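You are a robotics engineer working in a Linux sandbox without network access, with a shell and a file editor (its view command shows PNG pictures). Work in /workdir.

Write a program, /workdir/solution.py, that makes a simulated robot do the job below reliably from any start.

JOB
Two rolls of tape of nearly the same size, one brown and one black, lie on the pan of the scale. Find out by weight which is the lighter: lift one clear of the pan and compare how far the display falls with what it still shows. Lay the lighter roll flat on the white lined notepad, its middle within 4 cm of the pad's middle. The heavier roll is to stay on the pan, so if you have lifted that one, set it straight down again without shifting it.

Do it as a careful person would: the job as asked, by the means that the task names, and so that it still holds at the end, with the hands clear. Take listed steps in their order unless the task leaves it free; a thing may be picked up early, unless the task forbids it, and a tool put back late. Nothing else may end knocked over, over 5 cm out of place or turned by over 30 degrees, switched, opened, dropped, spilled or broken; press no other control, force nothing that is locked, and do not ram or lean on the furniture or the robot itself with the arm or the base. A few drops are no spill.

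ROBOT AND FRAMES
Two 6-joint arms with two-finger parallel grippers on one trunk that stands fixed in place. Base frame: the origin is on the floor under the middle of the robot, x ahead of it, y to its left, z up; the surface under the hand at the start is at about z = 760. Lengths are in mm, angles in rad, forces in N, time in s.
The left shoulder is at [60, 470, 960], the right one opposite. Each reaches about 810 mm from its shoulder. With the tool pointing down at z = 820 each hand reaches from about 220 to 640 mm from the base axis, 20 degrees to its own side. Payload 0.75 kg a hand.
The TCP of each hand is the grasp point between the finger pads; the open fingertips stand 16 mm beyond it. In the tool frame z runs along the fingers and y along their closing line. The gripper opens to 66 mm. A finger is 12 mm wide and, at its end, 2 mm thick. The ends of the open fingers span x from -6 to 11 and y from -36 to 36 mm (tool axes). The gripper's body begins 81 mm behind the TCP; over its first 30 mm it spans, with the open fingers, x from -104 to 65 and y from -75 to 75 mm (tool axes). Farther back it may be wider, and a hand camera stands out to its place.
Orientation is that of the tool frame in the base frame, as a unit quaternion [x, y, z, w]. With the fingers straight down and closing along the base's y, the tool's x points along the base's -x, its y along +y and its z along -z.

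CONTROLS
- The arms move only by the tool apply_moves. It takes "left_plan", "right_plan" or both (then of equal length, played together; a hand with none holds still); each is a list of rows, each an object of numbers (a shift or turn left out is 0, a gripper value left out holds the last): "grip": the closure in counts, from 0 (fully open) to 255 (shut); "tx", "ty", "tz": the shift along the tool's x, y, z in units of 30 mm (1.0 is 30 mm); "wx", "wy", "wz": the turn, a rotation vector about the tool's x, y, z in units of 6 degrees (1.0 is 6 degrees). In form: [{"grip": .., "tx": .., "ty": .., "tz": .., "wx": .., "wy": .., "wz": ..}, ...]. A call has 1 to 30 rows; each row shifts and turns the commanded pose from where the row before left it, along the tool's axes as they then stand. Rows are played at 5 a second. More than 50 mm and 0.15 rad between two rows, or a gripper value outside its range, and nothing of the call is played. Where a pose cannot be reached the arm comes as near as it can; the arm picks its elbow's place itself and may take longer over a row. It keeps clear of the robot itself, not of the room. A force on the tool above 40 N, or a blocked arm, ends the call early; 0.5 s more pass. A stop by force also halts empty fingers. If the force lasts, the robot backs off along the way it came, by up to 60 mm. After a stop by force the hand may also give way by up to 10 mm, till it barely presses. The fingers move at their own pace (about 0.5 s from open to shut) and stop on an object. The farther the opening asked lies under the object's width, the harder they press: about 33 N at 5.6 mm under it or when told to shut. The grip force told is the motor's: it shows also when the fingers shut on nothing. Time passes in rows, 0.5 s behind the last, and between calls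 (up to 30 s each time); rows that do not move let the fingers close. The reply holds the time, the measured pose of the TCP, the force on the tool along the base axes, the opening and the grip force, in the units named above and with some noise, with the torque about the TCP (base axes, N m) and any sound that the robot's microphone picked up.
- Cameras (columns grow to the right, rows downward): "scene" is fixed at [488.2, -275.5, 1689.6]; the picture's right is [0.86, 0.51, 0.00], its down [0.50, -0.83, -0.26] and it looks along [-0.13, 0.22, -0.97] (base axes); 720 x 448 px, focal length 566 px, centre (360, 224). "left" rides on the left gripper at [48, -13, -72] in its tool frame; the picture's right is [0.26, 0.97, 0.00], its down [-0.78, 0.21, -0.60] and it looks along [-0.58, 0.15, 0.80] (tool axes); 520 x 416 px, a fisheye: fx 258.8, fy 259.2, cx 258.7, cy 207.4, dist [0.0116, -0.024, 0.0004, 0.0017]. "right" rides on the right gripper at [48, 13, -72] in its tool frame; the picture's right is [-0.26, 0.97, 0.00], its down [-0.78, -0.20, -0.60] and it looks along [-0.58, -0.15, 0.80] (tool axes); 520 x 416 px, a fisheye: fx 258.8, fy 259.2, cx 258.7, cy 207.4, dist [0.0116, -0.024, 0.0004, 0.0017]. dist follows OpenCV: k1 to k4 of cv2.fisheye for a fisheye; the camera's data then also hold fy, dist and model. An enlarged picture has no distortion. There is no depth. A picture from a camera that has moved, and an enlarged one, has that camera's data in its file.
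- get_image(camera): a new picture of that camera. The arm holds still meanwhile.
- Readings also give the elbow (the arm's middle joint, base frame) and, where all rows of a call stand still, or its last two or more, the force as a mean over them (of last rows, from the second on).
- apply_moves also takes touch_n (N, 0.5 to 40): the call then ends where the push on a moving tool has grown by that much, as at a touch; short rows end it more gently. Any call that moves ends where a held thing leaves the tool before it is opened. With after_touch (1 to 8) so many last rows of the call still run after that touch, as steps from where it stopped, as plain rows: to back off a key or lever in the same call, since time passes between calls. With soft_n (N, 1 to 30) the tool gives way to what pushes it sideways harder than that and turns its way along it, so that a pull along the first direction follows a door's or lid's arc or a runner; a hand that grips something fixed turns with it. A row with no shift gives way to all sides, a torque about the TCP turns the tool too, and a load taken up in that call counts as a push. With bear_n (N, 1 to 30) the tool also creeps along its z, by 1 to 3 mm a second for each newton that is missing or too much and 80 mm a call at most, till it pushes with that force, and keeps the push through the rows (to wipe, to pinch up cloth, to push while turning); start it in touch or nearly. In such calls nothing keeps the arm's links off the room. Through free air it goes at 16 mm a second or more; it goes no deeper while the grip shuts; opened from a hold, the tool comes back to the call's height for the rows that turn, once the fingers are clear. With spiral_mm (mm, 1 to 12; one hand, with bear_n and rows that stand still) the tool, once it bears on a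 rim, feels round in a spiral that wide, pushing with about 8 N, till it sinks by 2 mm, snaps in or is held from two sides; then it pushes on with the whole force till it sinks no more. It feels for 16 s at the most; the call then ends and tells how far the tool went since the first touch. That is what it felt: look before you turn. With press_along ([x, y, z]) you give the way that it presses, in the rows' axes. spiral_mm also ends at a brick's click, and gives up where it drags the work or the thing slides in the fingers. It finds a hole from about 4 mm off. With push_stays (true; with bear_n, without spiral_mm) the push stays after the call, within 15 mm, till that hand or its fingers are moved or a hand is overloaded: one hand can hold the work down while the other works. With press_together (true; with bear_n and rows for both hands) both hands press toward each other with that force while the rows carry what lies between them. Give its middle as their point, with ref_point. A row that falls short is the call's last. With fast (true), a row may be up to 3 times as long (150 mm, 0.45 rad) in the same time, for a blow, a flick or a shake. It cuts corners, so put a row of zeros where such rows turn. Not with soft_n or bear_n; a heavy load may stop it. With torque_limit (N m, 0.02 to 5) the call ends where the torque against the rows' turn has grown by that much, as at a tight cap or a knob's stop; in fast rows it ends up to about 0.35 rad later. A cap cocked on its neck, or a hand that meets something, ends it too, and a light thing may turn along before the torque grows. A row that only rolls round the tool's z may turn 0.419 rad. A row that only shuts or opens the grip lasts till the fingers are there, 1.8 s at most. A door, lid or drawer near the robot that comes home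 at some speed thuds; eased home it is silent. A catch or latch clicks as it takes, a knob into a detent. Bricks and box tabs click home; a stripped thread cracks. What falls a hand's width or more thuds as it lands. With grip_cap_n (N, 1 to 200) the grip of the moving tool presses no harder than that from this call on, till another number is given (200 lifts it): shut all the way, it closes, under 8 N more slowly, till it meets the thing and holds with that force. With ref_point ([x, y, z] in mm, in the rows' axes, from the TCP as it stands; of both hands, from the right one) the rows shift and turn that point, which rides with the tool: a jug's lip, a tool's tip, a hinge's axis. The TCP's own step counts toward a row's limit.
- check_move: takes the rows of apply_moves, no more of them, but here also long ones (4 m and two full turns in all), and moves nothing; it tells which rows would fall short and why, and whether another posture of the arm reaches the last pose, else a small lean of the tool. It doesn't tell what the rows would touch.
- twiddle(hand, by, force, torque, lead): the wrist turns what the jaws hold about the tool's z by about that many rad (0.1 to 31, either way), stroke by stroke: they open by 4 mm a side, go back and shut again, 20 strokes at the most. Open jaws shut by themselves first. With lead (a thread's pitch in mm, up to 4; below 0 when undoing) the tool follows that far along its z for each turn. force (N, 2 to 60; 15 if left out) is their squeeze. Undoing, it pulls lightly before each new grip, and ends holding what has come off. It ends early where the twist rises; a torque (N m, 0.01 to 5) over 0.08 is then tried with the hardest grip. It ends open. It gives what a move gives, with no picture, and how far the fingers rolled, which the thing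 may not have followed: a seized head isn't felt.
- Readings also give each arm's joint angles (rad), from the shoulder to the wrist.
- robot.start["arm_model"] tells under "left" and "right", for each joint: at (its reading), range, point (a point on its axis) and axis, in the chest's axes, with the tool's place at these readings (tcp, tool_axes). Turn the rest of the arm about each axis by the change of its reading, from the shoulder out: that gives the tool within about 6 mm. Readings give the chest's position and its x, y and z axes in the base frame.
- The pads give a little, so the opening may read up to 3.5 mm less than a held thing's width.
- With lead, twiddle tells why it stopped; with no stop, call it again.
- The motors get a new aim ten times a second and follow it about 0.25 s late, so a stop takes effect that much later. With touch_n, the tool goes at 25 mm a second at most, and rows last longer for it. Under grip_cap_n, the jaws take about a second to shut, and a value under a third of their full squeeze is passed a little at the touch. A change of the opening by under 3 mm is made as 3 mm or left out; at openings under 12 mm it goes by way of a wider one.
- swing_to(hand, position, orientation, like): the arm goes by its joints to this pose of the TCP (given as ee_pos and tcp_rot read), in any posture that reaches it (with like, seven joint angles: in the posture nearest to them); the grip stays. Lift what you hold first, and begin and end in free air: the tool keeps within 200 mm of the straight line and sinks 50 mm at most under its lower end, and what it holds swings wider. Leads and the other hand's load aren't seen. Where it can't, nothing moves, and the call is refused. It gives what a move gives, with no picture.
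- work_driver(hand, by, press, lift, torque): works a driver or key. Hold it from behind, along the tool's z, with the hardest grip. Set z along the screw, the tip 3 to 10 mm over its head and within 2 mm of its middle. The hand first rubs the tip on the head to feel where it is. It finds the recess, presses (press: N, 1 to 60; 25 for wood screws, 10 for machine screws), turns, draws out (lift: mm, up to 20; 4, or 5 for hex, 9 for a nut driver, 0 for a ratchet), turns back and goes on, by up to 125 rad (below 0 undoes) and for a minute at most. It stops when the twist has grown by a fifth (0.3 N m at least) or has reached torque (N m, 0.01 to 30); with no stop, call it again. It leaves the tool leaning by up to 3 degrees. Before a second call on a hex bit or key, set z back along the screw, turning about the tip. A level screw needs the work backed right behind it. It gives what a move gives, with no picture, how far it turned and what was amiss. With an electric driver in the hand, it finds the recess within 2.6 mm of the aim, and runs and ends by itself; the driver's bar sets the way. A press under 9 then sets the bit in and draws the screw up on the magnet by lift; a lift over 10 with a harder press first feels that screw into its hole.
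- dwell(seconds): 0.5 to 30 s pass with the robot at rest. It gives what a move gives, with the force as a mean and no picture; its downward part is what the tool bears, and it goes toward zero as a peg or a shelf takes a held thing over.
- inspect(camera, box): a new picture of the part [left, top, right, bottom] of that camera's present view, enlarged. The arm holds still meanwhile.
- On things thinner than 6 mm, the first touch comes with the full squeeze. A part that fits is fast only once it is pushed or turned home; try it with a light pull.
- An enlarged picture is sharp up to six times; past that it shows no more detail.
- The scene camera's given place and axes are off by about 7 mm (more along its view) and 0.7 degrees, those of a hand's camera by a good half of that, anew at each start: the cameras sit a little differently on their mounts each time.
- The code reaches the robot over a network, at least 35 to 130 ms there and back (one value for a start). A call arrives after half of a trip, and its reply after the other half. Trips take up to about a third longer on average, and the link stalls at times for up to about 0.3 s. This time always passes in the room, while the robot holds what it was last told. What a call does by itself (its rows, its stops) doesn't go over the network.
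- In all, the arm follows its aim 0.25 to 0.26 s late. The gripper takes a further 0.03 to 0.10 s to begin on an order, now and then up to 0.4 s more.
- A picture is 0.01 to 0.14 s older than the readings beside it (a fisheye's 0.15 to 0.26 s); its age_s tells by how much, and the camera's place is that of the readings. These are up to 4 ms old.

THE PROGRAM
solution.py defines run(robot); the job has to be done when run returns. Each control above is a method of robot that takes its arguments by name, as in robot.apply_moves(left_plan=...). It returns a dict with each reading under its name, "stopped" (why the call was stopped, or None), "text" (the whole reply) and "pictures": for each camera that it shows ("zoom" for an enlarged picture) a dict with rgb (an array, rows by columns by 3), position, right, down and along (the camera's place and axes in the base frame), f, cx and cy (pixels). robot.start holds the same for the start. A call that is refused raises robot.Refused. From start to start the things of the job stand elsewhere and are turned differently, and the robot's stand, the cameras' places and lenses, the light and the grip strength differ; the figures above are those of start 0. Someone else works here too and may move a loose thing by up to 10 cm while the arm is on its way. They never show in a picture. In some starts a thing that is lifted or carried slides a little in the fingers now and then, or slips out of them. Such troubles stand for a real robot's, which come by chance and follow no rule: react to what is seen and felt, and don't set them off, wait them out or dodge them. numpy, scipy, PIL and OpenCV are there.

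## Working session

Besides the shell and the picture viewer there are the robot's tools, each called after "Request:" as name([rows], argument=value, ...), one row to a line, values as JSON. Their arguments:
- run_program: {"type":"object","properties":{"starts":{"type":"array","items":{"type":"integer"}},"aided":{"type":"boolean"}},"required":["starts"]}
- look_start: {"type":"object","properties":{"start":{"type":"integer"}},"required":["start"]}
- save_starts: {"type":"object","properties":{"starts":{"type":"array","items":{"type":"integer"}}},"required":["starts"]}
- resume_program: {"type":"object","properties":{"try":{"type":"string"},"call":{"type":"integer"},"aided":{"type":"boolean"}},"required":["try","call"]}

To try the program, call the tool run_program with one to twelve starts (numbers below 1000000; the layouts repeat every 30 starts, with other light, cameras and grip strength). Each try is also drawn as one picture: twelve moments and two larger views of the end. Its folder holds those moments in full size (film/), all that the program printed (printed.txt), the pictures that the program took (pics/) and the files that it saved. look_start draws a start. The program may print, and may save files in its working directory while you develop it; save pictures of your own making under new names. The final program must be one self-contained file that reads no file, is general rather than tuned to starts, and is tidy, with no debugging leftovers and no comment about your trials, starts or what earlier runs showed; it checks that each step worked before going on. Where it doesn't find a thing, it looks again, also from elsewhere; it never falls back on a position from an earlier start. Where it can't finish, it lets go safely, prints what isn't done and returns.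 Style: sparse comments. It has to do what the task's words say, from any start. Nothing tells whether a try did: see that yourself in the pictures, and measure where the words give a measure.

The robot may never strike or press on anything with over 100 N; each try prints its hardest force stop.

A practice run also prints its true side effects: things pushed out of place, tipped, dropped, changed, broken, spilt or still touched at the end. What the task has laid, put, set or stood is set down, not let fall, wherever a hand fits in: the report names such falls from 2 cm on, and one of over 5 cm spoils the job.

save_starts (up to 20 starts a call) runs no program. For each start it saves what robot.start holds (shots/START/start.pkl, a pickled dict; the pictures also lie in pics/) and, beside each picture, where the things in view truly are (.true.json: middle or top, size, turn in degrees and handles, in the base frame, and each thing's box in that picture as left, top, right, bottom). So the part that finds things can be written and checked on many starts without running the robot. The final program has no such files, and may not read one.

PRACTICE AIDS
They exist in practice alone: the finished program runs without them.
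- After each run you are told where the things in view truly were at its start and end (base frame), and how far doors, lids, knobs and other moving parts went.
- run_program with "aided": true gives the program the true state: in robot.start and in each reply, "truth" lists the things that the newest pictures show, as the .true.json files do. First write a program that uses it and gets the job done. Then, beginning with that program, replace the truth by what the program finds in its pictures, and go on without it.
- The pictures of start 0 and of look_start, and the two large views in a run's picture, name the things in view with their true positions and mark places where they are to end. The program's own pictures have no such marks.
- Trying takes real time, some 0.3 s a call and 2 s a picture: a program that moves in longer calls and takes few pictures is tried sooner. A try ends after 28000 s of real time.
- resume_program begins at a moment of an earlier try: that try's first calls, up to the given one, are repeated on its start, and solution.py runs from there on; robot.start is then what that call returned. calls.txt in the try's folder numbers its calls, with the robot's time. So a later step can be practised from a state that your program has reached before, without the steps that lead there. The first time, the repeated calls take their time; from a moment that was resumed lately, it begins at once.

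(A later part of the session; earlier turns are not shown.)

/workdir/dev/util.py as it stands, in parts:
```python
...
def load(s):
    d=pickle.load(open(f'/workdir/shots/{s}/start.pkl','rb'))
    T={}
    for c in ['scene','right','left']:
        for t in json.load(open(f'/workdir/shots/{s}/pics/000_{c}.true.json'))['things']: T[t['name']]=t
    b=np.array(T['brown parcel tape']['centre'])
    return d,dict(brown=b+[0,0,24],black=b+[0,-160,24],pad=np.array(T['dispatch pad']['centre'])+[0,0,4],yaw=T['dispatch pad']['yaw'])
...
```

```bash
cd /workdir && cat dev/p4_arm.py dev/p5_plan.py
```

```text
def closure(opening):
    return round(255 * (1 - min(opening, 66) / 66))


class Chain:
    """Kinematics of one arm in the base frame."""

    JOINTS = [0, 1, 3, 4, 5, 6]

    def __init__(self, start, side):
        model = start["arm_model"][side]
        chest, origin = np.array(start["chest axes"]).T, np.array(start["chest position"])
        self.zero = np.array(model["at"])[self.JOINTS]
        self.limits = np.array(model["range"])[self.JOINTS]
        self.points = np.array(model["point"])[self.JOINTS] @ chest.T + origin
        self.pivots = unit(np.array(model["axis"])[self.JOINTS] @ chest.T)
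        self.tcp = chest @ model["tcp"] + origin
        self.axes = Rotation.from_matrix(chest @ np.array(model["tool_axes"]).T).as_matrix()
        self.shoulder = self.points[1]
        self.span = np.linalg.norm(np.diff(self.points[[1, 2, 4]], axis=0), axis=1).sum()
        self.hand_length = np.linalg.norm(self.tcp - self.points[4])

    def forward(self, angles):
        rotation, shift, points, pivots = np.eye(3), np.zeros(3), [], []
        for point, pivot, angle in zip(self.points, self.pivots, angles - self.zero):
            points.append(rotation @ point + shift)
            pivots.append(rotation @ pivot)
            rotation = rotation @ turn(pivot * angle)
            shift = points[-1] - rotation @ point
        return rotation @ self.tcp + shift, rotation @ self.axes, np.array(points), np.array(pivots)

    def inverse(self, place, axes, angles):
        for _ in range(30):
            at, at_axes, points, pivots = self.forward(angles)
            error = np.r_[place - at, 200 * rotvec(axes @ at_axes.T)]
            if np.abs(error).max() < 0.05:
                break
            slopes = np.vstack([np.cross(pivots, at - points).T, 200 * pivots.T])
            step = np.linalg.solve(slopes.T @ slopes + 20 * np.eye(6), slopes.T @ error)
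            angles = np.clip(angles + step / max(1, np.abs(step).max() / 0.3), *self.limits.T)
        return angles

    def spare_reach(self, place, axes):
        return self.span - np.linalg.norm(place - self.hand_length * axes[:, 2] - self.shoulder)


class Rig:
    """The robot with its latest readings."""

    def __init__(self, robot):
        self.robot = robot
        self.readings = robot.start

    def call(self, control, **arguments):
        self.readings = getattr(self.robot, control)(**arguments)
        return self.readings["stopped"]

    def view(self, camera):
        return View(self.robot.get_image(camera=camera)["pictures"][camera])

    def zoom(self, camera, box):
        return View(self.robot.inspect(camera=camera, box=box)["pictures"]["zoom"])


class Hand:
    """Moves one tool along straight lines, leading each joint by what friction holds it back."""

    PLAY = np.array([0.002, 0.020, 0.010, 0.003, 0.006, 0.004])
    SAFE_Z = 1000.0

    def __init__(self, rig, side):
        self.rig, self.side = rig, side
        self.chain = Chain(rig.readings, side)
        self.sag = np.array([0, -0.010, 0, 0, -0.002, 0])
        self.level = np.eye(3)
        self.aim = self.place, self.read_axes

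    def reading(self, name):
        return self.rig.readings[f"{self.side}_{name}"]

    @property
    def place(self):
        return np.array(self.reading("ee_pos"))

    @property
    def read_axes(self):
        return Rotation.from_quat(self.reading("tcp_rot")).as_matrix()

    @property
    def axes(self):
        return self.level @ self.read_axes

    @property
    def angles(self):
        rounded = np.array(self.reading("joint angles"))[Chain.JOINTS]
        return self.chain.inverse(self.place, self.read_axes, rounded)

    def lag(self):
        angles = self.angles
        return self.chain.inverse(*self.aim, angles) - angles

    def view(self):
        """A picture, its camera turned by the tool's known tilt from its readings."""
        view = self.rig.view(self.side)
        view.position = self.place + self.level @ (view.position - self.place)
        view.axes = self.level @ view.axes
        return view

    def level_by(self, flat):
        """Learn the tool's tilt from a thing seen lying flat; return its corrected place."""
        change = turn(np.cross(flat.axes[:, 2], UP))
        self.level = change @ self.level
        return self.place + change @ (flat.place - self.place)

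    def move(self, place, axes=None, step=25.0, opening=None, **options):
        """One straight move; returns why it was stopped, or None."""
        start, start_axes, angles = self.place, self.read_axes, self.angles
        swing = np.zeros(3) if axes is None else rotvec(self.level.T @ axes @ start_axes.T)
        count = int(max(np.linalg.norm(place - start) / step, np.linalg.norm(swing) / 0.09)) + 1
        lead, stuck_at, last_way = self.lag(), angles, np.zeros(6)
        ahead = np.maximum(lead, self.sag + self.PLAY)
        behind = np.minimum(lead, self.sag - self.PLAY)
        first, aims = angles, [self.aim]
        for share in np.arange(1, count + 1) / count:
            angles = self.chain.inverse(start + share * (place - start),
                                        turn(share * swing) @ start_axes, angles)
            moving = np.abs(angles - stuck_at) > 0.003
            last_way = np.sign(angles - stuck_at) * moving
            lead = np.where(moving, np.where(last_way > 0, ahead, behind), lead)
            stuck_at = np.where(moving, angles, stuck_at)
            if len(aims) == 1:
                aims.append(self.chain.forward(first + lead)[:2])
            aims.append(self.chain.forward(angles + lead)[:2])
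        stopped = self.play(aims, opening, **options)
        if not stopped and np.linalg.norm(self.place - place) < 15:
            miss = self.lag() - self.sag - last_way * self.PLAY
            self.sag = self.sag + 0.4 * miss * (last_way * (self.angles - first) > 0.002)
        return stopped

    def play(self, aims, opening=None, **options):
        rows, ends = [], []
        for (a, a_axes), (b, b_axes) in zip(aims, aims[1:]):
            swing = rotvec(a_axes.T @ b_axes)
            parts = int(max(np.linalg.norm(b - a) / 45, np.linalg.norm(swing) / 0.14)) + 1
            for k in range(parts):
                shift = (a_axes @ turn(swing * k / parts)).T @ (b - a) / parts
                values = np.r_[shift / 30, np.degrees(swing) / parts / 6]
                rows.append(dict(zip(("tx", "ty", "tz", "wx", "wy", "wz"), values.tolist())))
                ends.append((a + (b - a) * (k + 1) / parts, a_axes @ turn(swing * (k + 1) / parts)))
        if opening is not None:
            rows[0]["grip"] = closure(opening)
        for k in range(0, len(rows), 30):
            stopped = self.rig.call("apply_moves", **{f"{self.side}_plan": rows[k:k + 30]}, **options)
            if stopped:
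                self.aim = self.place, self.read_axes
                return stopped
            self.aim = ends[k:k + 30][-1]
        return None

    def sink(self, lowest):
        """Go on down in short steps till the tool stays behind, then ease off."""
        free_gap = self.place[2] - self.aim[0][2]
        while self.place[2] > lowest:
            stopped = self.play([self.aim, (self.aim[0] - 4 * UP, self.aim[1])])
            gap = self.place[2] - self.aim[0][2]
            if stopped:
                return stopped
            if gap > free_gap + 8:
                return self.play([self.aim, (self.aim[0] + (gap - free_gap) * UP, self.aim[1])])
            free_gap = min(free_gap, gap)
        return None

    def within_reach(self, place, axes):
        """The place, drawn toward the shoulder so that the arm stays bent."""
        short = max(0, 28 - self.chain.spare_reach(place, axes))
        return place - 1.2 * short * heading(bearing(place - self.chain.shoulder))

    def travel(self, place, axes, opening=None):
        """Go to a pose, if it is far then by way of a height that clears the rolls on the pan."""
        if apart(place, self.place) > 90:
            if self.place[2] < self.SAFE_Z - 20:
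                self.move(self.within_reach(np.append(self.place[:2], self.SAFE_Z), self.axes))
            if place[2] < self.SAFE_Z - 20:
                self.move(self.within_reach(np.append(place[:2], self.SAFE_Z), axes), axes, 35, opening)
        self.move(place, axes, 30, opening)

    def park(self):
        place = self.chain.shoulder + (220, 90 * np.sign(self.chain.shoulder[1]), 110)
        if np.linalg.norm(self.place - place) > 20:
            self.travel(place, tool_axes(0, 0.2))

    def look_at(self, spot):
        yaw = bearing(spot - self.chain.shoulder)
        self.travel(np.append(spot[:2], 1040) - 180 * heading(yaw), tool_axes(yaw, 0.15))

    def set_opening(self, *openings):
        rows = [row for opening in openings for row in ({"grip": closure(opening)}, {})]
        self.rig.call("apply_moves", **{f"{self.side}_plan": rows})
class Grip(namedtuple("Grip", "name side lean")):
    """A hold on a roll's wall, at its left (side 1) or right (side -1)."""

    def pose(self, roll, yaw):
        axes = tool_axes(yaw, self.lean)
        wall = roll + self.side * axes[:, 1] * (BORE + RADIUS[self.name]) / 2
        return wall - GRIP_DEPTH * UP, axes


def hand_points():
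    """Points that span the fingers, the camera, the gripper's body and the wrist."""
    blocks = [((-6, 11), (-34, 34), (-40, -12)), ((-15, 20), (-50, 50), (-80, -45)),
              ((25, 65), (-35, 35), (-111, -66)), ((-35, 35), (-75, 75), (-111, -81)),
              ((-104, 0), (-45, 45), (-140, -81)), ((-50, 50), (-50, 50), (-240, -120))]
    return np.concatenate([np.stack(np.meshgrid(*(np.linspace(*span, 5) for span in block)), -1)
                           .reshape(-1, 3) for block in blocks])


class Planner:
    """Chooses grips and heights that one arm reaches clear of the scale and the other roll."""

    HAND = hand_points()
    RIM = np.array([58 * heading(a) - ROLL_HEIGHT * UP for a in np.arange(16) * np.pi / 8])

    def __init__(self, chain, scale, other_roll):
        self.chain, self.other_roll = chain, other_roll
        self.boxes = np.concatenate([SCALE_BOXES + scale, [BASE_PLATE]])

    def clearance(self, points):
        outside = np.maximum(self.boxes[:, 0] - points[:, None], points[:, None] - self.boxes[:, 1])
        to_boxes = np.linalg.norm(np.maximum(outside, 0), axis=2) + np.minimum(outside.max(2), 0)
        offset = points - self.other_roll
        beside = np.linalg.norm(offset[:, :2], axis=1) - max(RADIUS.values())
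        to_roll = np.hypot(np.maximum(beside, 0), np.maximum(offset[:, 2], 0))
        return min(to_boxes.min(), to_roll.min())

    def best_yaw(self, grip, roll):
        """The spare room in mm (under 0: out of reach or touching) and the yaw that gives it."""
        outward = bearing(roll - self.chain.shoulder)
        options = []
        for aside in np.radians(np.arange(-50, 51, 10)):
            place, axes = grip.pose(roll, outward + aside)
            hand = place + self.HAND @ axes.T
            room = min(self.clearance(hand + rise * UP) for rise in (0, 50, 110))
            reach = self.chain.spare_reach(place + 40 * UP, axes) - 8
            options.append((min(room, 1.5 * reach, 33) - 12 * aside ** 2, outward + aside))
        return max(options)

    def best_grip(self, name, roll, goal):
        """The grip that can take the roll and best suits the goal too, with its merit."""
        options = []
        for side in (1, -1):
            for lean in np.radians(np.arange(18, 44, 5)):
                grip = Grip(name, side, lean)
                take, put = (self.best_yaw(grip, end)[0] for end in (roll, goal))
                merit = min(take, put) + 0.3 * max(take, put) - 12 * abs(lean - 0.4)
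                options.append((merit + 20 * min(take - 5, 0), grip))
        return max(options)

    def nearest_spot(self, grip, goal):
        """The goal, or the place nearest to it where this grip can set the roll down."""
        shifts = [np.zeros(3)] + [r * heading(a) for r in (15, 35, 70, 110, 160)
                                  for a in np.arange(10) * np.pi / 5]
        for spot in goal + np.array(shifts):
            spare, yaw = self.best_yaw(grip, spot)
            if spare > 3 and self.clearance(spot + self.RIM) > 3:
                return spot, yaw
        raise Unfinished("the notepad is out of reach")

    def carry_height(self, grip, start, start_yaw, end, end_yaw):
        """The lowest height of the roll's top that clears all on the straight way."""
        droop = 25 * grip.lean * UP
        for z in np.arange(max(start[2], end[2]) + 30, 1020, 10):
            gaps = []
            for share in np.linspace(0, 1, 9):
                roll = np.append((start + share * (end - start))[:2], z)
                place, axes = grip.pose(roll, start_yaw + share * (end_yaw - start_yaw))
                gaps.append(self.clearance(np.r_[place + self.HAND @ axes.T, roll - droop + self.RIM]))
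            if min(gaps) > 22:
                break
        return z
```

```bash
cd /workdir && cat dev/p6_job.py
```

```text
class Job:
    def __init__(self, robot):
        self.rig = Rig(robot)
        self.right, self.left = Hand(self.rig, "right"), Hand(self.rig, "left")
        self.places, self.axes = {}, {}
        self.from_scene, self.scene_error = set(), np.zeros(3)
        self.hold, self.display_box = None, None

    # Looking

    def scene(self):
        view = self.rig.view("scene")
        view.position += self.scene_error
        return view

    def views(self, near):
        """Pictures from one place after another, each with the hand that took it, if any."""
        yield self.scene(), None
        self.park()
        yield self.scene(), None
        spots = [np.array([450.0, y, 0]) for y in (-300, 0, -520, 200)]
        for spot in spots if near is None else [near] + spots:
            for hand in sorted((self.left, self.right), key=lambda h: apart(h.chain.shoulder, spot)):
                if apart(hand.chain.shoulder, spot) < 720:
                    hand.look_at(spot)
                    yield hand.view(), hand
                    hand.park()

    def note(self, name, sighting, hand=None):
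        self.places[name], self.axes[name] = sighting.place, sighting.axes
        self.from_scene.add(name)
        if hand:
            self.from_scene.remove(name)
            if name == "pad" or self.on_pan(name):
                self.places[name] = hand.level_by(sighting)

    def on_pan(self, name):
        return self.places[name][2] > PAN_Z + ROLL_HEIGHT / 2

    def shift_scene(self, error):
        """Bring the scene camera, and all that it has seen, into line with a hand's camera."""
        self.scene_error = self.scene_error + error
        for name in self.from_scene:
            self.places[name] = self.places[name] + error

    def search(self, name, finder, complaint):
        for view, hand in self.views(self.places.get(name)):
            found = finder(view)
            if found:
                return self.note(name, found, hand)
        raise Unfinished(complaint)

    def search_roll(self, name, floors=(PAN_Z, PAD_Z - 4)):
        def finder(view):
            fits = [find_roll(view, name, floor) for floor in floors]
            return max((f for f in fits if f and f.support > 0.52), key=lambda f: f.support, default=None)

        self.search(name, finder, f"the {name} roll was not found lying flat")

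    def pad_in(self, view, roll):
        return find_pad(view, self.places.get("pad"), self.axes.get("pad"), roll)

    def search_pad(self, roll=None):
        self.search("pad", lambda view: self.pad_in(view, roll), "the notepad was not found")

    def survey(self):
        for name in RADIUS:
            self.search_roll(name, [PAN_Z])
        self.places["scale"] = (self.places["brown"] + self.places["black"]) * (0.5, 0.5, 0)
        if self.from_scene:
            self.from_scene.add("scale")
        self.search_pad()

    # Weighing

    def watch_display(self, attempt):
        display = self.places["scale"] + DISPLAY
        place = np.array([270, max(display[1] + 340, 40), 1220]) + attempt * np.array([-15, 35, 30])
        self.left.travel(place, tool_axes(bearing(display - place) - 0.2, np.radians(40)))
        view = self.left.view()
        spot = glow_spot(view, display, 110)
        spot = view.project(display) if spot is None else spot
        self.display_box = [int(c) for c in (*(spot - 43), *(spot + 43))]

    def grams(self):
        """What the display shows once it is steady."""
        for attempt in range(4):
            if attempt and not self.hold:
                self.right.park()
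            if attempt or not self.display_box:
                self.watch_display(attempt)
            last = None
            for _ in range(4):
                self.rig.call("dwell", seconds=0.5)
                shown = read_grams(self.rig.zoom("left", self.display_box), self.places["scale"] + DISPLAY)
                if shown is not None and shown == last:
                    return shown
                last = shown
        raise Unfinished("the display could not be read")

    def grams_left(self):
        """Raise the held roll till the display falls no further; None if the roll is lost."""
        last = None
        for _ in range(5):
            if last is not None:
                self.right.move(self.right.place + 10 * UP, step=8)
            if not self.holding():
                break
            shown = self.grams()
            if shown == last and self.holding():
                return shown
            last = shown
        return None

    def weigh(self):
        """Lift a roll and return the lighter one's name; the heavier is set down again."""
        name = min(RADIUS, key=lambda name: apart(self.places[name], self.places["pad"]))
        total = self.grams()
        for _ in range(TRIES):
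            if not self.pick(name, [self.right]):
                continue
            rest = self.grams_left()
            if rest is None:
                self.put_back()
            elif not 0 < abs(total - 2 * rest) < total / 2:
                self.put_back()
                total = self.grams()
            else:
                print(f"The {name} roll weighs {total - rest} g and the {OTHER[name]} roll {rest} g.")
                if total - rest < rest:
                    return name
                self.put_back()
                return OTHER[name]
        raise Unfinished("the rolls could not be weighed")

    # Handling

    def park(self):
        for hand in (self.left, self.right):
            if not self.hold or hand is not self.hold.hand:
                hand.park()
        self.display_box = None

    def planner(self, hand, name):
        return Planner(hand.chain, self.places["scale"], self.places[OTHER[name]])

    def goal(self):
        return np.append(self.places["pad"][:2], PAD_Z + ROLL_HEIGHT)

    def holding(self):
        return self.hold is not None and 12 < self.hold.hand.reading("gripper_width") < 30

    def slid_down(self):
        """Whether the held roll has slid so far that only the fingertips have it."""
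        hand, grip, yaw, _ = self.hold
        due = hand.place - grip.pose(np.zeros(3), yaw)[0]
        seen = find_held_roll(hand.view(), grip.name, due)
        return seen.support > 0.5 and seen.place[2] < due[2] - 15

    def approach(self, hand, grip):
        """Bring the open fingers over the roll's wall; return their yaw, or None to start anew."""
        name, other, planned = grip.name, OTHER[grip.name], self.places[grip.name]
        yaw = self.planner(hand, name).best_yaw(grip, planned)[1]
        for rise, back in ((120, 50), (55, 0), (55, 0)):
            last, by_scene = self.places[name], name in self.from_scene
            place, axes = grip.pose(last, yaw)
            hand.travel(place + rise * UP - back * heading(yaw), axes, GRIP_OPENING)
            view = hand.view()
            seen = find_roll(view, name, last[2] - ROLL_HEIGHT, last)
            if not seen:
                hand.travel(hand.place + 60 * UP - 60 * heading(yaw), axes)
                self.search_roll(name)
                return None
            self.note(name, seen, hand)
            if apart(self.places[name], planned) > 45:
                return None
            if by_scene and self.on_pan(name):
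                self.shift_scene((self.places[name] - last) * (1, 1, 0))
            beside = back and find_roll(view, other, PAN_Z, self.places[other])
            if beside and apart(beside.place, self.places[other]) > 45:
                self.places[other] = beside.place
                return None
            if not back and apart(self.places[name], last) < 10:
                return yaw
        return None

    def pick(self, name, hands):
        """Take the roll by its wall and lift it clear; False if that failed."""
        grips = {hand: self.planner(hand, name).best_grip(name, self.places[name], self.goal())
                 for hand in hands}
        hand = max(hands, key=grips.get)
        for idle in set(hands) - {hand}:
            idle.park()
        grip = grips[hand][1]
        yaw = self.approach(hand, grip)
        if yaw is None:
            return False
        place, axes = grip.pose(self.places[name], yaw)
        if hand.move(place, axes, touch_n=12) and hand.place[2] > place[2] + 42:
            hand.move(place, axes, touch_n=15)
        if np.linalg.norm(hand.place - place) > 12:
            hand.move(hand.place + 60 * UP)
            return False
        hand.set_opening(0)
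        self.hold = Hold(hand, grip, yaw, hand.place)
        if self.holding():
            hand.move(self.hold.place + 30 * UP, axes, step=8)
        if not self.holding():
            self.let_go()
        return self.holding()

    def let_go(self):
        """Open by stages, so that the roll settles where it is, and rise clear of it."""
        hand, self.hold = self.hold.hand, None
        width = hand.reading("gripper_width")
        if width > 8:
            hand.set_opening(width - 3, width + 1, width + 4, width + 8, max(width + 12, GRIP_OPENING))
        hand.move(hand.place + (70 if width > 8 else 40) * UP)

    def set_down(self, place, axes):
        """Lower the roll till it bears, the tool at about `place`; False if it was lost."""
        hand = self.hold.hand
        # Friction in a stretched arm can read as a force, so after a stop aim a little nearer.
        nearer = 12 * heading(bearing(hand.chain.shoulder - place))
        for spot in place + np.outer(range(4), nearer):
            stopped = self.holding() and (hand.move(spot + 28 * UP, axes, 12) or hand.sink(spot[2] - 30))
            if not stopped:
                break
        kept = self.holding()
        self.let_go()
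        return kept

    def put_back(self):
        self.set_down(self.hold.place, tool_axes(self.hold.yaw, self.hold.grip.lean))

    def carry(self):
        """Take the held roll to the notepad and set it down; False if it did not get there."""
        hand, grip, start_yaw, _ = self.hold
        planner = self.planner(hand, grip.name)
        spot, yaw = planner.nearest_spot(grip, self.goal())
        z = planner.carry_height(grip, self.places[grip.name], start_yaw, spot, yaw) - GRIP_DEPTH
        place, axes = grip.pose(spot, yaw)
        if hand.place[2] < z - 5:
            hand.move(np.append(hand.place[:2], z), step=12)
        if not self.holding() or self.slid_down():
            self.put_back()
            return False
        above = hand.within_reach(np.append(place[:2], hand.place[2]), axes)
        for _ in range(3):
            if self.holding() and apart(hand.place, above) > 12:
                hand.move(above, axes, step=16)
        self.places[grip.name] = spot
        return self.set_down(place, axes)

    def deliver(self, name):
        for _ in range(TRIES):
            if not self.hold and not self.pick(name, [self.right, self.left]):
                continue
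            self.park()
            pad = self.pad_in(self.scene(), self.places[name])
            if pad:
                self.note("pad", pad)
            laid = self.carry()
            self.park()
            self.search_roll(name)
            self.search_pad(self.places[name])
            miss = apart(self.places[name], self.places["pad"])
            if laid and miss < 25:
                print(f"The {name} roll lies {miss:.0f} mm from the notepad's middle.")
                return
        raise Unfinished(f"the {name} roll is not in the middle of the notepad")


def run(robot):
    job = Job(robot)
    try:
        job.survey()
        lighter = job.weigh()
        job.deliver(lighter)
        job.search_roll(OTHER[lighter], [PAN_Z])
        print(f"The {OTHER[lighter]} roll lies on the pan.")
    except (Unfinished, robot.Refused) as trouble:
        print(f"Not done: {trouble}.")
        if job.hold:
            job.put_back()
    job.park()
```

```bash
cd /workdir && cat dev/p2_pad.py dev/p3_display.py dev/dbg.py dev/injD.py dev/util.py dev/sum.py; cut -c1-140 dev/p0_font.py; ls runs
```

```text
def pad_border(per_side):
    """Points on the pad's four sides in its own plane, and the way inward at each."""
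    spread = np.linspace(-0.92, 0.92, per_side)[:, None]
    points, inward = [], []
    for out in np.array([[1, 0], [0, 1], [-1, 0], [0, -1]]):
        points.append((out + spread * out[::-1]) * PAD_HALF)
        inward.append(np.tile(-out, (per_side, 1)))
    return np.concatenate(points), np.concatenate(inward)


def in_sight(view, points, roll):
    """Which of the points are not hidden by a roll at that place."""
    if roll is None:
        return np.ones(points.shape[:-1], bool)
    gaps = []
    for z in roll[2] - np.linspace(0, ROLL_HEIGHT, 4):
        passing = points + (view.position - points) * (z - points[..., 2:]) / (view.position[2] - PAD_Z)
        gaps.append(np.linalg.norm((passing - roll)[..., :2], axis=-1))
    return np.min(gaps, axis=0) > max(RADIUS.values()) + 2


def pad_outline(view, roll):
    def outline(place, axes):
        points, inward = (v @ axes[:, :2].T for v in pad_border(24))
        expected = np.outer(in_sight(view, place + points, roll), (4, 0))
        return place + points, np.cross(axes[:, 2], inward), inward, expected

    return outline


def pad_verdict(view, sighting, roll):
    """The share of the pad's free edges that show, or 0 if its face is not white."""
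    place, flat = sighting.place, sighting.axes[:, :2].T
    free = in_sight(view, place + pad_border(24)[0] @ flat, roll).mean()
    face = np.dstack(np.meshgrid(*(np.linspace(-0.88, 0.88, 16) * h for h in PAD_HALF)))
    face = place + face @ flat
    pixels = view.project(face[in_sight(view, face, roll)][None])
    if free < 0.4 or pixels.size < 20:
        return 0.0
    light, warmth = np.moveaxis(view.sample(view.marks, pixels), -1, 0)
    white = max(np.percentile(light, 85), np.log(0.85 * view.white + 20))
    paper = (light > white - (0.25 if roll is None else 0.55)) & (np.abs(warmth) < 0.25) & view.inside(pixels)
    return sighting.support / free if paper.mean() > 0.5 else 0.0


def pad_guesses(view, near, roll):
    """Places and axes at which a bright rectangle of the pad's size may lie."""
    pitch, margin = 3.0, 32
    grid = search_grid(near, PAD_DRIFT + pitch * margin, PAD_Z, pitch)
    pixels = view.project(grid)
    light = cv2.GaussianBlur(view.sample(view.marks, pixels)[..., 0], (0, 0), 0.7)
    bright = view.inside(pixels) * np.clip((light - np.log(view.white + 20) + 0.35) / 0.15, 0, 1)
    bright, hidden = bright.astype(np.float32), ~in_sight(view, grid, roll)
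    points, inward = pad_border(16)
    yaws = np.arange(0, np.pi, np.pi / 45)

    def shifted(image, by):
        return cv2.warpAffine(image, np.c_[np.eye(2), -by], image.shape[::-1],
                              borderMode=cv2.BORDER_REPLICATE)

    def side_score(side, way):
        edge = np.clip((shifted(light, way) - shifted(light, -way)) / 0.04, 0, 1) * shifted(bright, way)
        edge[hidden] = 0.5
        kernel = np.zeros((2 * margin + 1,) * 2, np.float32)
        np.add.at(kernel, tuple(np.round(side[:, ::-1] + margin).astype(int).T), 1 / 16)
        return np.sqrt(np.abs(cv2.filter2D(edge, -1, kernel, borderType=cv2.BORDER_CONSTANT)) + 0.05)

    flats = [turn(UP * yaw)[:2, :2].T for yaw in yaws]
    scores = np.array([sum(map(side_score, np.split(points @ flat / pitch, 4), 1.3 * inward[::16] @ flat))
                       for flat in flats])
    return [(grid[k], turn(UP * yaws[scores[:, k[0], k[1]].argmax()]))
            for k in grid_peaks(scores.max(0), 12)]


def find_pad(view, near=None, axes=None, roll=None):
    """Look for the notepad, round the pose it was last seen in if any; `roll` may hide a part."""
    give = (20, 0.06) if view.fisheye else (8, 0.012)
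    least = 0.85 if view.fisheye else 0.7 if roll is None else 0.8

    def fit(pose, spans, credit=0.0):
        found = fit_outline(view, pad_outline(view, roll), *pose, spans, give)
        return found._replace(support=pad_verdict(view, found, roll) + credit)

    fits = [fit(guess, (10, 7, 5, 3, 3)) for guess in pad_guesses(view, near, roll)]
    if near is not None:
        fits = [f for f in fits if apart(f.place, near) < PAD_DRIFT] + [fit((near, axes), (5, 3, 3), 0.1)]
    return max((f for f in fits if f.support > least), key=lambda f: f.support, default=None)
def glow_spot(view, near, within):
    """The pixel of the display's green glow, within so many pixels of `near`, or None."""
    red, green, blue = np.moveaxis(view.rgb, -1, 0)
    size = 9 * view.data["f"] / np.linalg.norm(near - view.position)
    glow = np.clip(green - np.maximum(red, blue) - 3, 0, 25) / 25
    dark = cv2.GaussianBlur((green < 0.45 * view.white).astype(np.float32), (0, 0), 2 * size)
    score = cv2.GaussianBlur(glow, (0, 0), size) * (dark > 0.3)
    pixels = np.dstack(np.indices(score.shape)[::-1])
    score *= np.linalg.norm(pixels - view.project(near), axis=2) < within
    if score.max() < 0.08:
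        return None
    peak = pixels[score == score.max()][0]
    blob = (score > 0.5 * score.max()) & (np.linalg.norm(pixels - peak, axis=2) < 6 * size)
    return pixels[blob].mean(0)


def glyphs(view, near):
    """The display's lit characters from left to right, as pixel lists in an upright view."""
    spot = glow_spot(view, near, np.inf)
    if spot is None:
        return []
    middle = view.position + view.ray(spot) * np.linalg.norm(near - view.position)
    y, z = np.meshgrid(np.arange(65, -65, -0.2), np.arange(24, -24, -0.2))
    red, green, blue = np.moveaxis(
        view.sample(view.rgb, view.project(middle + np.dstack([0 * y, y, z]))), -1, 0)
    lit = green > 0.65 * np.percentile(green[60:-60, 170:-170], 97)
    glow = green - np.maximum(red, blue) > 5
    count, labels = cv2.connectedComponents(lit.astype(np.uint8), connectivity=4)
    found = []
    for label in range(1, count):
        blob = (labels == label).astype(np.uint8)
        if blob.sum() < 500 or glow[cv2.dilate(blob, np.ones((15, 15))) > lit].mean() < 0.6:
            continue
        points = np.argwhere(blob)[:, ::-1].astype(float)
        width, height = np.ptp(points, axis=0) + 1
        joined = max(1, round(width / height / 0.72))
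        part = (points[:, 0] - points[:, 0].min()) * joined // width
        found += [points[part == k] for k in range(joined)]
    return sorted(found, key=lambda points: points[:, 0].mean())


def stencil(points):
    """A character stretched to fill a cell of 12 by 16."""
    low, high = np.percentile(points, (0.2, 99.8), axis=0)
    return np.histogram2d(*((points - low) / (high - low)).T[::-1], (16, 12), [(0, 1)] * 2)[0]


def signature(cell):
    cell = cv2.GaussianBlur(cell.astype(np.float32), (0, 0), 0.6, borderType=cv2.BORDER_CONSTANT)
    return unit(cell.ravel() - cell.mean())


def read_grams(view, near):
    """The number on the display, or None unless it reads clearly as digits and a "g"."""
    found = glyphs(view, near)
    if not 2 <= len(found) <= 5:
        return None
    known = np.array([signature(np.unpackbits(np.frombuffer(bytes.fromhex(bits), np.uint8))
                                .reshape(16, 12)) for bits in FONT.values()])
    slants = np.linspace(-0.15, 0.15, 5)
    matches = max((np.array([known @ signature(stencil(points @ [[1, a], [b, 1]])) for points in found])
                   for a in slants for b in slants), key=lambda m: m.max(1).sum())
    text = "".join(list(FONT)[k] for k in matches.argmax(1))
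    second, best = np.sort(matches, axis=1)[:, -2:].T
    clear = best.min() > 0.8 and (best - second).min() > 0.04
    return int(text[:-1]) if clear and text[:-1].isdigit() and text[-1] == "g" else None
np.set_printoptions(precision=1, suppress=True, linewidth=200)
TRUTH = {}
_log = open('log.txt', 'w')
def log(*a): print(*a, file=_log, flush=True)
def _truth(r):
    for t in r.get('truth') or []:
        o = TRUTH.get(t['name'])
        if o and t['name'] in ('duct tape', 'dispatch pad', 'parcel scale', 'shipping label') and 'centre' in t and np.linalg.norm(np.subtract(o['centre'], t['centre'])) > 8: log('  MOVED', t['name'], o['centre'], t['centre'])
        TRUTH[t['name']] = t
def _tr():
    return ' '.join(f"{n[:3]}{[int(c) for c in TRUTH[n]['centre']]}{TRUTH[n].get('tilt')}" for n in ('brown parcel tape', 'duct tape', 'dispatch pad') if n in TRUTH)
_call = Rig.call
def _call2(self, control, **a):
    s = _call(self, control, **a); _truth(self.readings)
    t = [l for l in self.readings['text'].split('\n') if any(k in l.lower() for k in ('sound', 'heard', 'short', 'thud', 'micro'))]
    if s or t: log('  !!', s, t)
    return s
Rig.call = _call2
_move = Hand.move
def _move2(self, place, axes=None, *a, **k):
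    s = _move(self, place, axes, *a, **k)
    rot = np.degrees(rotvec(self.axes @ axes.T)) if axes is not None else ''
    log(f"  t{self.rig.readings['clock']} {self.side[0]} to {place} err {self.place - place} {rot} F {self.reading('wrist_force')} w {self.reading('gripper_width')} {self.reading('grasp_force')}", _tr())
    return s
Hand.move = _move2
def _wrap(name):
    f = globals()[name]
    def g(view, *a, **k):
        r = f(view, *a, **k)
        log(f"  {name} {'hand' if view.fisheye else 'fixed'}", a[0] if a and isinstance(a[0], str) else '', (r.place, round(r.support, 2), np.degrees(np.cross(UP, r.axes[:, 2]))[:2]) if isinstance(r, Sighting) else r)
        return r
    globals()[name] = g
for _n in ('find_roll', 'find_pad', 'read_grams', 'find_held_roll'): _wrap(_n)
def _trace(name):
    f = getattr(Job, name)
    def g(self, *a, **k):
        log(name, [x for x in a if isinstance(x, (str, int)) or name == 'shift_scene'], _tr()); r = f(self, *a, **k)
        if r is not None: log(name, '->', r)
        return r
    setattr(Job, name, g)
for _n in list(vars(Job)):
    if _n not in ('__init__', 'scene', 'free_hands', 'views', 'search', 'planner', 'goal', 'holding', 'park', 'note', 'pad_in', 'on_pan') and callable(getattr(Job, _n)) and not _n.startswith('_'): _trace(_n)
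_play = Hand.play
def _play2(self, aims, *a, **k):
    s = _play(self, aims, *a, **k)
    if len(aims) == 2: log(f"   step gap {self.place - self.aim[0]} F {self.reading('wrist_force')}", _tr())
    return s
Hand.play = _play2

_so = Hand.set_opening
def _so2(self, *o):
    _so(self, *o); log('   opening', o[-1], self.reading('gripper_width'), self.place, _tr())
Hand.set_opening = _so2
_once = []
_mv = Hand.move
def _mvD(self, place, axes=None, step=25.0, *a, **k):
    if step == 16 and not _once:
        _once.append(1)
        share = 0.3 + 0.55 * ((self.rig.robot.start["right_ee_pos"][0] * 10) % 7) / 6
        mid = self.place + share * (place - self.place)
        _mv(self, mid, turn(share * rotvec(axes @ self.axes.T)) @ self.axes, step)
        log('INJECT slip', share)
        self.rig.call("apply_moves", right_plan=[{"grip": closure(36)}, {}, {}, {}, {}, {"grip": 255}, {}])
    return _mv(self, place, axes, step, *a, **k)
Hand.move = _mvD
import pickle,json,numpy as np,cv2,sys,glob
sys.path.insert(0,'/workdir/dev')
from mont import mont
def load(s):
    d=pickle.load(open(f'/workdir/shots/{s}/start.pkl','rb'))
    T={}
    for c in ['scene','right','left']:
        for t in json.load(open(f'/workdir/shots/{s}/pics/000_{c}.true.json'))['things']: T[t['name']]=t
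    b=np.array(T['brown parcel tape']['centre'])
    return d,dict(brown=b+[0,0,24],black=b+[0,-160,24],pad=np.array(T['dispatch pad']['centre'])+[0,0,4],yaw=T['dispatch pad']['yaw'])
def loadpic(f):
    p=json.load(open(f[:-4]+'.json')); p={k:(np.array(v) if isinstance(v,list) else v) for k,v in p.items()}
    p['rgb']=cv2.imread(f)[...,::-1].copy(); return p
import sys,glob,re,numpy as np
for d in sorted(glob.glob(f'/workdir/runs/{sys.argv[1]}_start*'),key=lambda d:int(d.split('start')[1])):
    L=open(d+'/log.txt').read().split('\n')
    F=[np.linalg.norm(eval(m)) for l in L for m in re.findall(r'F (\[[^\]]*\])',l)]
    lg=[re.findall(r'bro(\[[^\]]*\]\d+)',l) for l in L if l.startswith('let_go')]
    w=[re.findall(r' w (\S+) (\S+)',L[i-1]) for i,l in enumerate(L) if l.startswith('pick -> True')]
    print(d.split('/')[-1],'maxF',round(max(F)),'picks',sum(l.startswith('pick [') for l in L),'w',w,'let_go',lg,'none',sum(l.endswith('None') and 'find_pad' in l for l in L))
    last=None
    for l in L:
        m=re.findall(r'bro(\[[^\]]*\])',l); ww=re.findall(r' w (\S+)',l)
        if m:
            p=np.array(eval(m[0]))
            if last is not None and ww and float(ww[0])>40 and np.linalg.norm(p-last)>10: print('      brown moved',last,p)
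            last=p
        if 'MOVED' in l or '!!' in l or 'read_grams fixed  None' in l or 'hand brown None' in l: print('     ',l[:260])
FONT = {
    "0": "1f83fc7bef0ef0ff0ff0ff0ff0ff0ff0ff0f70e7de3fc1f8",
    "1": "1f03f0ff0ef08f00f00f00f00f00f00f00f00f00f8ffffff",
    "2": "1f87fcfbef0f60f00e01e03c0780f03e07c0780fffffffff",
    "3": "1f87fef9ef0e00e00e07e0f80fc01e00f607f0ffff7fe1fc",
    "4": "03c07c07c0fc1dc19c39c31c71ce1cfffffffff01c01c01c",
    "5": "ffeffef00f00f00f70ffcffef1f00f00f00ff0ffbe7fe1f8",
    "6": "1f83fc7de70ef00e00ffcffef9ff0ff07f0f70f7df3fe1f8",
    "7": "fffffffff00e01e01c0380780700f00e01e01e01e01c01c0",
    "8": "3f87fef9ef0ff0f70e7fe3fc7fef0ff0ff07f0ff9f7fe1fc",
    "9": "1f87fcfbef0ef0ff0ff0ff1f7ff3ff00f00f70e7be7fc3f8",
    "g": "3e77fff1ff0ff0fe07f07f0ff0f7ff3ff00700f78f7fe1f8",
}
002_start1
004_start0
005_start0
005_start3
005_start7
006_start20
006_start3
006_start7
006_start8
007_start1
007_start13
007_start2
007_start23
008_start10
008_start11
008_start12
008_start14
008_start15
008_start16
008_start4
008_start5
008_start6
008_start9
009_start108
009_start139
009_start171
009_start202
009_start233
009_start264
009_start295
009_start326
009_start357
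009_start388
009_start419
009_start77
010_start17
011_start18
011_start19
011_start21
011_start22
011_start23
011_start24
011_start25
011_start26
011_start27
011_start28
012_start17
013_start17
014_start24
015_start29
015_start30
015_start31
015_start32
015_start33
015_start34
015_start35
015_start36
015_start37
015_start38
015_start43
015_start50
016_start41
016_start42
016_start44
016_start45
016_start46
016_start47
016_start48
016_start49
016_start51
016_start52
016_start53
016_start57
017_start41
017_start48
018_start1
018_start12
018_start23
019_start14
019_start2
019_start26
020_start11
020_start19
020_start3
021_start4
021_start5
021_start6
021_start7
021_start8
021_start9
022_start10
022_start13
022_start15
022_start16
022_start17
022_start18
022_start20
022_start21
022_start7
022_start9
023_start1020
023_start1021
023_start1022
023_start1023
023_start1024
023_start1025
023_start1026
023_start1027
023_start1028
023_start1029
023_start1030
023_start1031
024_start1032
024_start1033
024_start1037
024_start1043
024_start1044
024_start1048
025_start1030
025_start1044
025_start12
025_start19
025_start41
025_start8
```

```bash
cd /workdir && ls runs/025_start19 runs/025_start19/pics | head -70; cat runs/025_start19/calls.txt | cut -c1-110 | sed -n 25,70p; cat runs/025_start19/printed.txt | cut -c1-250 | tail -20
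```

```text
runs/025_start19:
calls.txt
film
film.png
log.txt
pics
printed.txt
solution.py

runs/025_start19/pics:
000_left.json
000_left.png
000_right.json
000_right.png
000_scene.json
000_scene.png
001_scene.json
001_scene.png
002_scene.json
002_scene.png
003_scene.json
003_scene.png
005_left.json
005_left.png
008_zoom.json
008_zoom.png
010_zoom.json
010_zoom.png
012_right.json
012_right.png
015_right.json
015_right.png
017_right.json
017_right.png
019_right.json
019_right.png
022_right.json
022_right.png
028_zoom.json
028_zoom.png
030_zoom.json
030_zoom.png
034_zoom.json
034_zoom.png
036_zoom.json
036_zoom.png
039_scene.json
039_scene.png
040_right.json
040_right.png
047_scene.json
047_scene.png
048_scene.json
048_scene.png
050_left.json
050_left.png
054_right.json
054_right.png
058_right.json
058_right.png
062_left.json
062_left.png
066_right.json
066_right.png
070_right.json
070_right.png
074_left.json
074_left.png
25 27.4 s dwell
26 27.5 s inspect
27 28.8 s apply_moves
28 29.9 s dwell
29 30.1 s inspect
30 31.3 s dwell
31 31.4 s inspect
32 35.5 s apply_moves
33 35.6 s get_image
34 36.2 s get_image
35 39.9 s apply_moves
36 41.2 s apply_moves
37 42.2 s apply_moves
38 47.0 s apply_moves
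39 47.1 s get_image
40 47.8 s get_image
41 51.7 s apply_moves
42 51.8 s get_image
43 55.8 s apply_moves
44 59.8 s apply_moves
45 59.9 s get_image
46 64.5 s apply_moves
47 66.7 s apply_moves
48 66.8 s get_image
49 69.7 s apply_moves
50 73.5 s apply_moves
51 73.6 s get_image
52 78.1 s apply_moves
53 81.9 s apply_moves
54 82.0 s get_image
55 86.4 s apply_moves
56 87.8 s apply_moves
57 87.9 s get_image
58 90.0 s apply_moves
59 92.6 s apply_moves
60 92.7 s get_image
61 95.9 s apply_moves
The brown roll weighs 200 g and the black roll 240 g.
Not done: the brown roll was not found lying flat.
```

```bash
cd /workdir && cut -c1-230 runs/025_start19/log.txt | sed -n 1,200p | tail -60 | head -45; cat shots/19/pics/000_scene.true.json | python3 -c "
import json,sys
for t in json.load(sys.stdin)['things']: print({k:v for k,v in t.items() if k!='box'})"
```

```text
grams [] bro[547, -151, 911]1 duc[490, -297, 889]0 dis[374, 48, 764]0
  read_grams fixed  240
  read_grams fixed  240
grams -> 240
  t28.8 r to [ 514.4 -112.3  925.1] err [-0.1 -0.3 -2.1]  F [2.0, 1.4, -11.0] w 19.1 20.3 bro[547, -151, 921]1 duc[490, -297, 889]0 dis[374, 48, 764]0
grams [] bro[547, -151, 921]1 duc[490, -297, 889]0 dis[374, 48, 764]0
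  read_grams fixed  240
  read_grams fixed  240
grams -> 240
grams_left -> 240
weigh -> brown
deliver ['brown'] bro[548, -150, 923]1 duc[490, -297, 889]0 dis[374, 48, 764]0
  t35.5 l to [ 280.2  560.  1070.1] err [-0.1  0.9 -5.7] [-1.7  0.3 -0.3] F [0.8, -0.5, 6.2] w 65.9 0.0 bro[549, -150, 925]1 duc[490, -297, 889]0 dis[374, 48, 764]0
  find_pad fixed  (array([367.8,  51.2, 759.3]), np.float64(1.1), array([-0.2, -0.2]))
carry [] bro[549, -150, 925]1 duc[490, -297, 889]0 dis[374, 48, 764]0
slid_down [] bro[549, -150, 925]1 duc[490, -297, 889]0 dis[374, 48, 764]0
  find_held_roll hand brown (array([ 552.7, -143.6,  943.4]), 0.5, array([ 2.4, -0.9]))
slid_down -> False
  !! stopped in row 13 (right hand): the held thing left the tool; the commanded pose is now the measured one []
  t39.9 r to [332.8  81.2 927.4] err [ 58.2 -60.7   5. ] [0.7 0.  1.1] F [-0.8, -0.8, 0.2] w 0.0 15.1 bro[479, -29, 815]90 duc[490, -297, 889]0 dis[373, 49, 764]0
set_down [] bro[479, -29, 815]90 duc[490, -297, 889]0 dis[373, 49, 764]0
let_go [] bro[479, -29, 815]90 duc[490, -297, 889]0 dis[373, 49, 764]0
  t41.2 r to [391.   20.5 972.4] err [-0.4  0.4  6.6]  F [0.2, 1.3, -9.5] w 0.0 15.4 bro[479, -29, 815]90 duc[490, -297, 889]0 dis[373, 49, 764]0
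set_down -> False
carry -> False
  t42.2 r to [ 390.6   20.9 1000. ] err [0.2 0.1 0.1]  F [0.4, 1.0, -9.3] w 0.0 15.2 bro[479, -29, 815]90 duc[490, -297, 889]0 dis[373, 49, 764]0
  t47.0 r to [ 280.  -560.  1070.1] err [ 0.7 -0.1  0.3] [ 1.4 -0.6  0.5] F [-6.6, 3.6, -8.6] w 0.0 15.1 bro[479, -29, 815]90 duc[490, -297, 889]0 dis[373, 49, 764]0
search_roll ['brown'] bro[479, -29, 815]90 duc[490, -297, 889]0 dis[373, 49, 764]0
  find_roll fixed brown None
  find_roll fixed brown None
  find_roll fixed brown None
  find_roll fixed brown None
  t51.7 l to [ 261.2  196.3 1040. ] err [-1.4 -2.8  3.7] [ 0.3 -1.8 -0.6] F [-6.2, 10.0, -6.2] w 65.9 0.1 bro[479, -29, 815]90 duc[490, -297, 889]0 dis[373, 49, 764]0
  find_roll hand brown None
  find_roll hand brown None
  t55.8 l to [ 280.2  560.  1070.1] err [-0.8 -0.9 -3.1] [-1.9  0.2 -0.8] F [-6.4, -5.3, -8.9] w 65.9 0.2 bro[479, -29, 815]90 duc[490, -297, 889]0 dis[373, 49, 764]0
  t59.8 r to [ 276.3 -103.8 1040. ] err [-8.3  2.5  6.7] [ 0.6 -1.6  0.6] F [-7.3, -13.2, -7.5] w 0.0 15.4 bro[479, -29, 815]90 duc[490, -297, 889]0 dis[373, 49, 764]0
  find_roll hand brown None
  find_roll hand brown None
  t64.5 r to [ 280.  -560.  1070.1] err [ 4.5 -0.6 -2.2] [ 2.  -0.4  0.6] F [-7.8, 4.4, -5.3] w 0.0 15.6 bro[479, -29, 815]90 duc[490, -297, 889]0 dis[373, 49, 764]0
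  t66.7 r to [ 285.  -371.9 1040. ] err [ 2.7 -1.9  4. ] [-0.3 -1.1 -0.4] F [-9.6, -5.0, -5.4] w 0.0 15.1 bro[479, -29, 815]90 duc[490, -297, 889]0 dis[373, 49, 764]0
  find_roll hand brown None
  find_roll hand brown None
  t69.7 r to [ 280.  -560.  1070.1] err [ 2.2  0.  -2.4] [0.9 0.5 0.4] F [-7.5, 3.0, -9.0] w 0.0 15.9 bro[479, -29, 815]90 duc[490, -297, 889]0 dis[373, 49, 764]0
  t73.5 l to [ 335.1  138.5 1040. ] err [-6.1 -4.   2.7] [ 1.1 -1.5 -0.7] F [-9.9, 12.6, -7.0] w 65.9 0.0 bro[479, -29, 815]90 duc[490, -297, 889]0 dis[373, 49, 764]0
{'name': 'brown parcel tape', 'centre': [490.0, -137.0, 889.0], 'size': [110.0, 107.0, 48.0], 'yaw': -90.0, 'tilt': 0, 'foot_top_z': [865.0, 913.0]}
{'name': 'dispatch pad', 'centre': [374.0, 48.0, 764.0], 'size': [105.0, 148.0, 8.0], 'yaw': -137.0, 'tilt': 0, 'foot_top_z': [760.0, 768.0]}
{'name': 'parcel scale tare button', 'centre': [346.0, -277.0, 824.0], 'handles': [[346.0, -277.0, 826.0]], 'moves': 'slides', 'axis': [0.51, 0.0, -0.86], 'now': -0.0, 'shut_open': [0.0, 2.0]}
{'name': 'duct tape', 'centre': [490.0, -297.0, 889.0], 'size': [115.0, 115.0, 48.0], 'yaw': -90.0, 'tilt': 0, 'foot_top_z': [865.0, 913.0]}
{'name': 'parcel scale', 'centre': [490.0, -217.0, 970.0], 'size': [320.0, 360.0, 420.0], 'yaw': -90.0, 'tilt': 0, 'foot_top_z': [760.0, 1180.0]}
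{'name': 'amber parcel tape', 'centre': [318.0, 329.0, 782.0], 'size': [100.0, 98.0, 45.0], 'yaw': -90.0, 'tilt': 0, 'foot_top_z': [760.0, 805.0]}
{'name': 'shipping label', 'centre': [505.0, 115.0, 761.0], 'corners': [[546.0, 178.0, 761.0], [470.0, 182.0, 761.0], [464.0, 52.0, 761.0], [540.0, 48.0, 761.0]], 'top_z': 761.0, 'own_corners': [[464.0, 52.0, 761.0], [540.0, 48.0, 761.0], [546.0, 178.0, 761.0], [470.0, 182.0, 761.0]], 'lies_open': 1.0}
{'name': 'mat grip pack', 'centre': [463.0, 301.0, 776.0], 'size': [42.0, 100.0, 8.0], 'yaw': -93.0, 'tilt': 0, 'foot_top_z': [772.0, 780.0]}
{'name': 'mat grip pack', 'centre': [461.0, 346.0, 776.0], 'size': [42.0, 100.0, 8.0], 'yaw': -93.0, 'tilt': 0, 'foot_top_z': [772.0, 780.0]}
{'name': 'black divider board', 'centre': [472.0, 397.0, 835.0], 'size': [92.0, 226.0, 3.0], 'yaw': -112.0, 'tilt': 0, 'foot_top_z': [834.0, 837.0]}
{'name': 'mat grip pack', 'centre': [469.0, 345.0, 768.0], 'size': [42.0, 100.0, 8.0], 'yaw': -93.0, 'tilt': 0, 'foot_top_z': [764.0, 772.0]}
```

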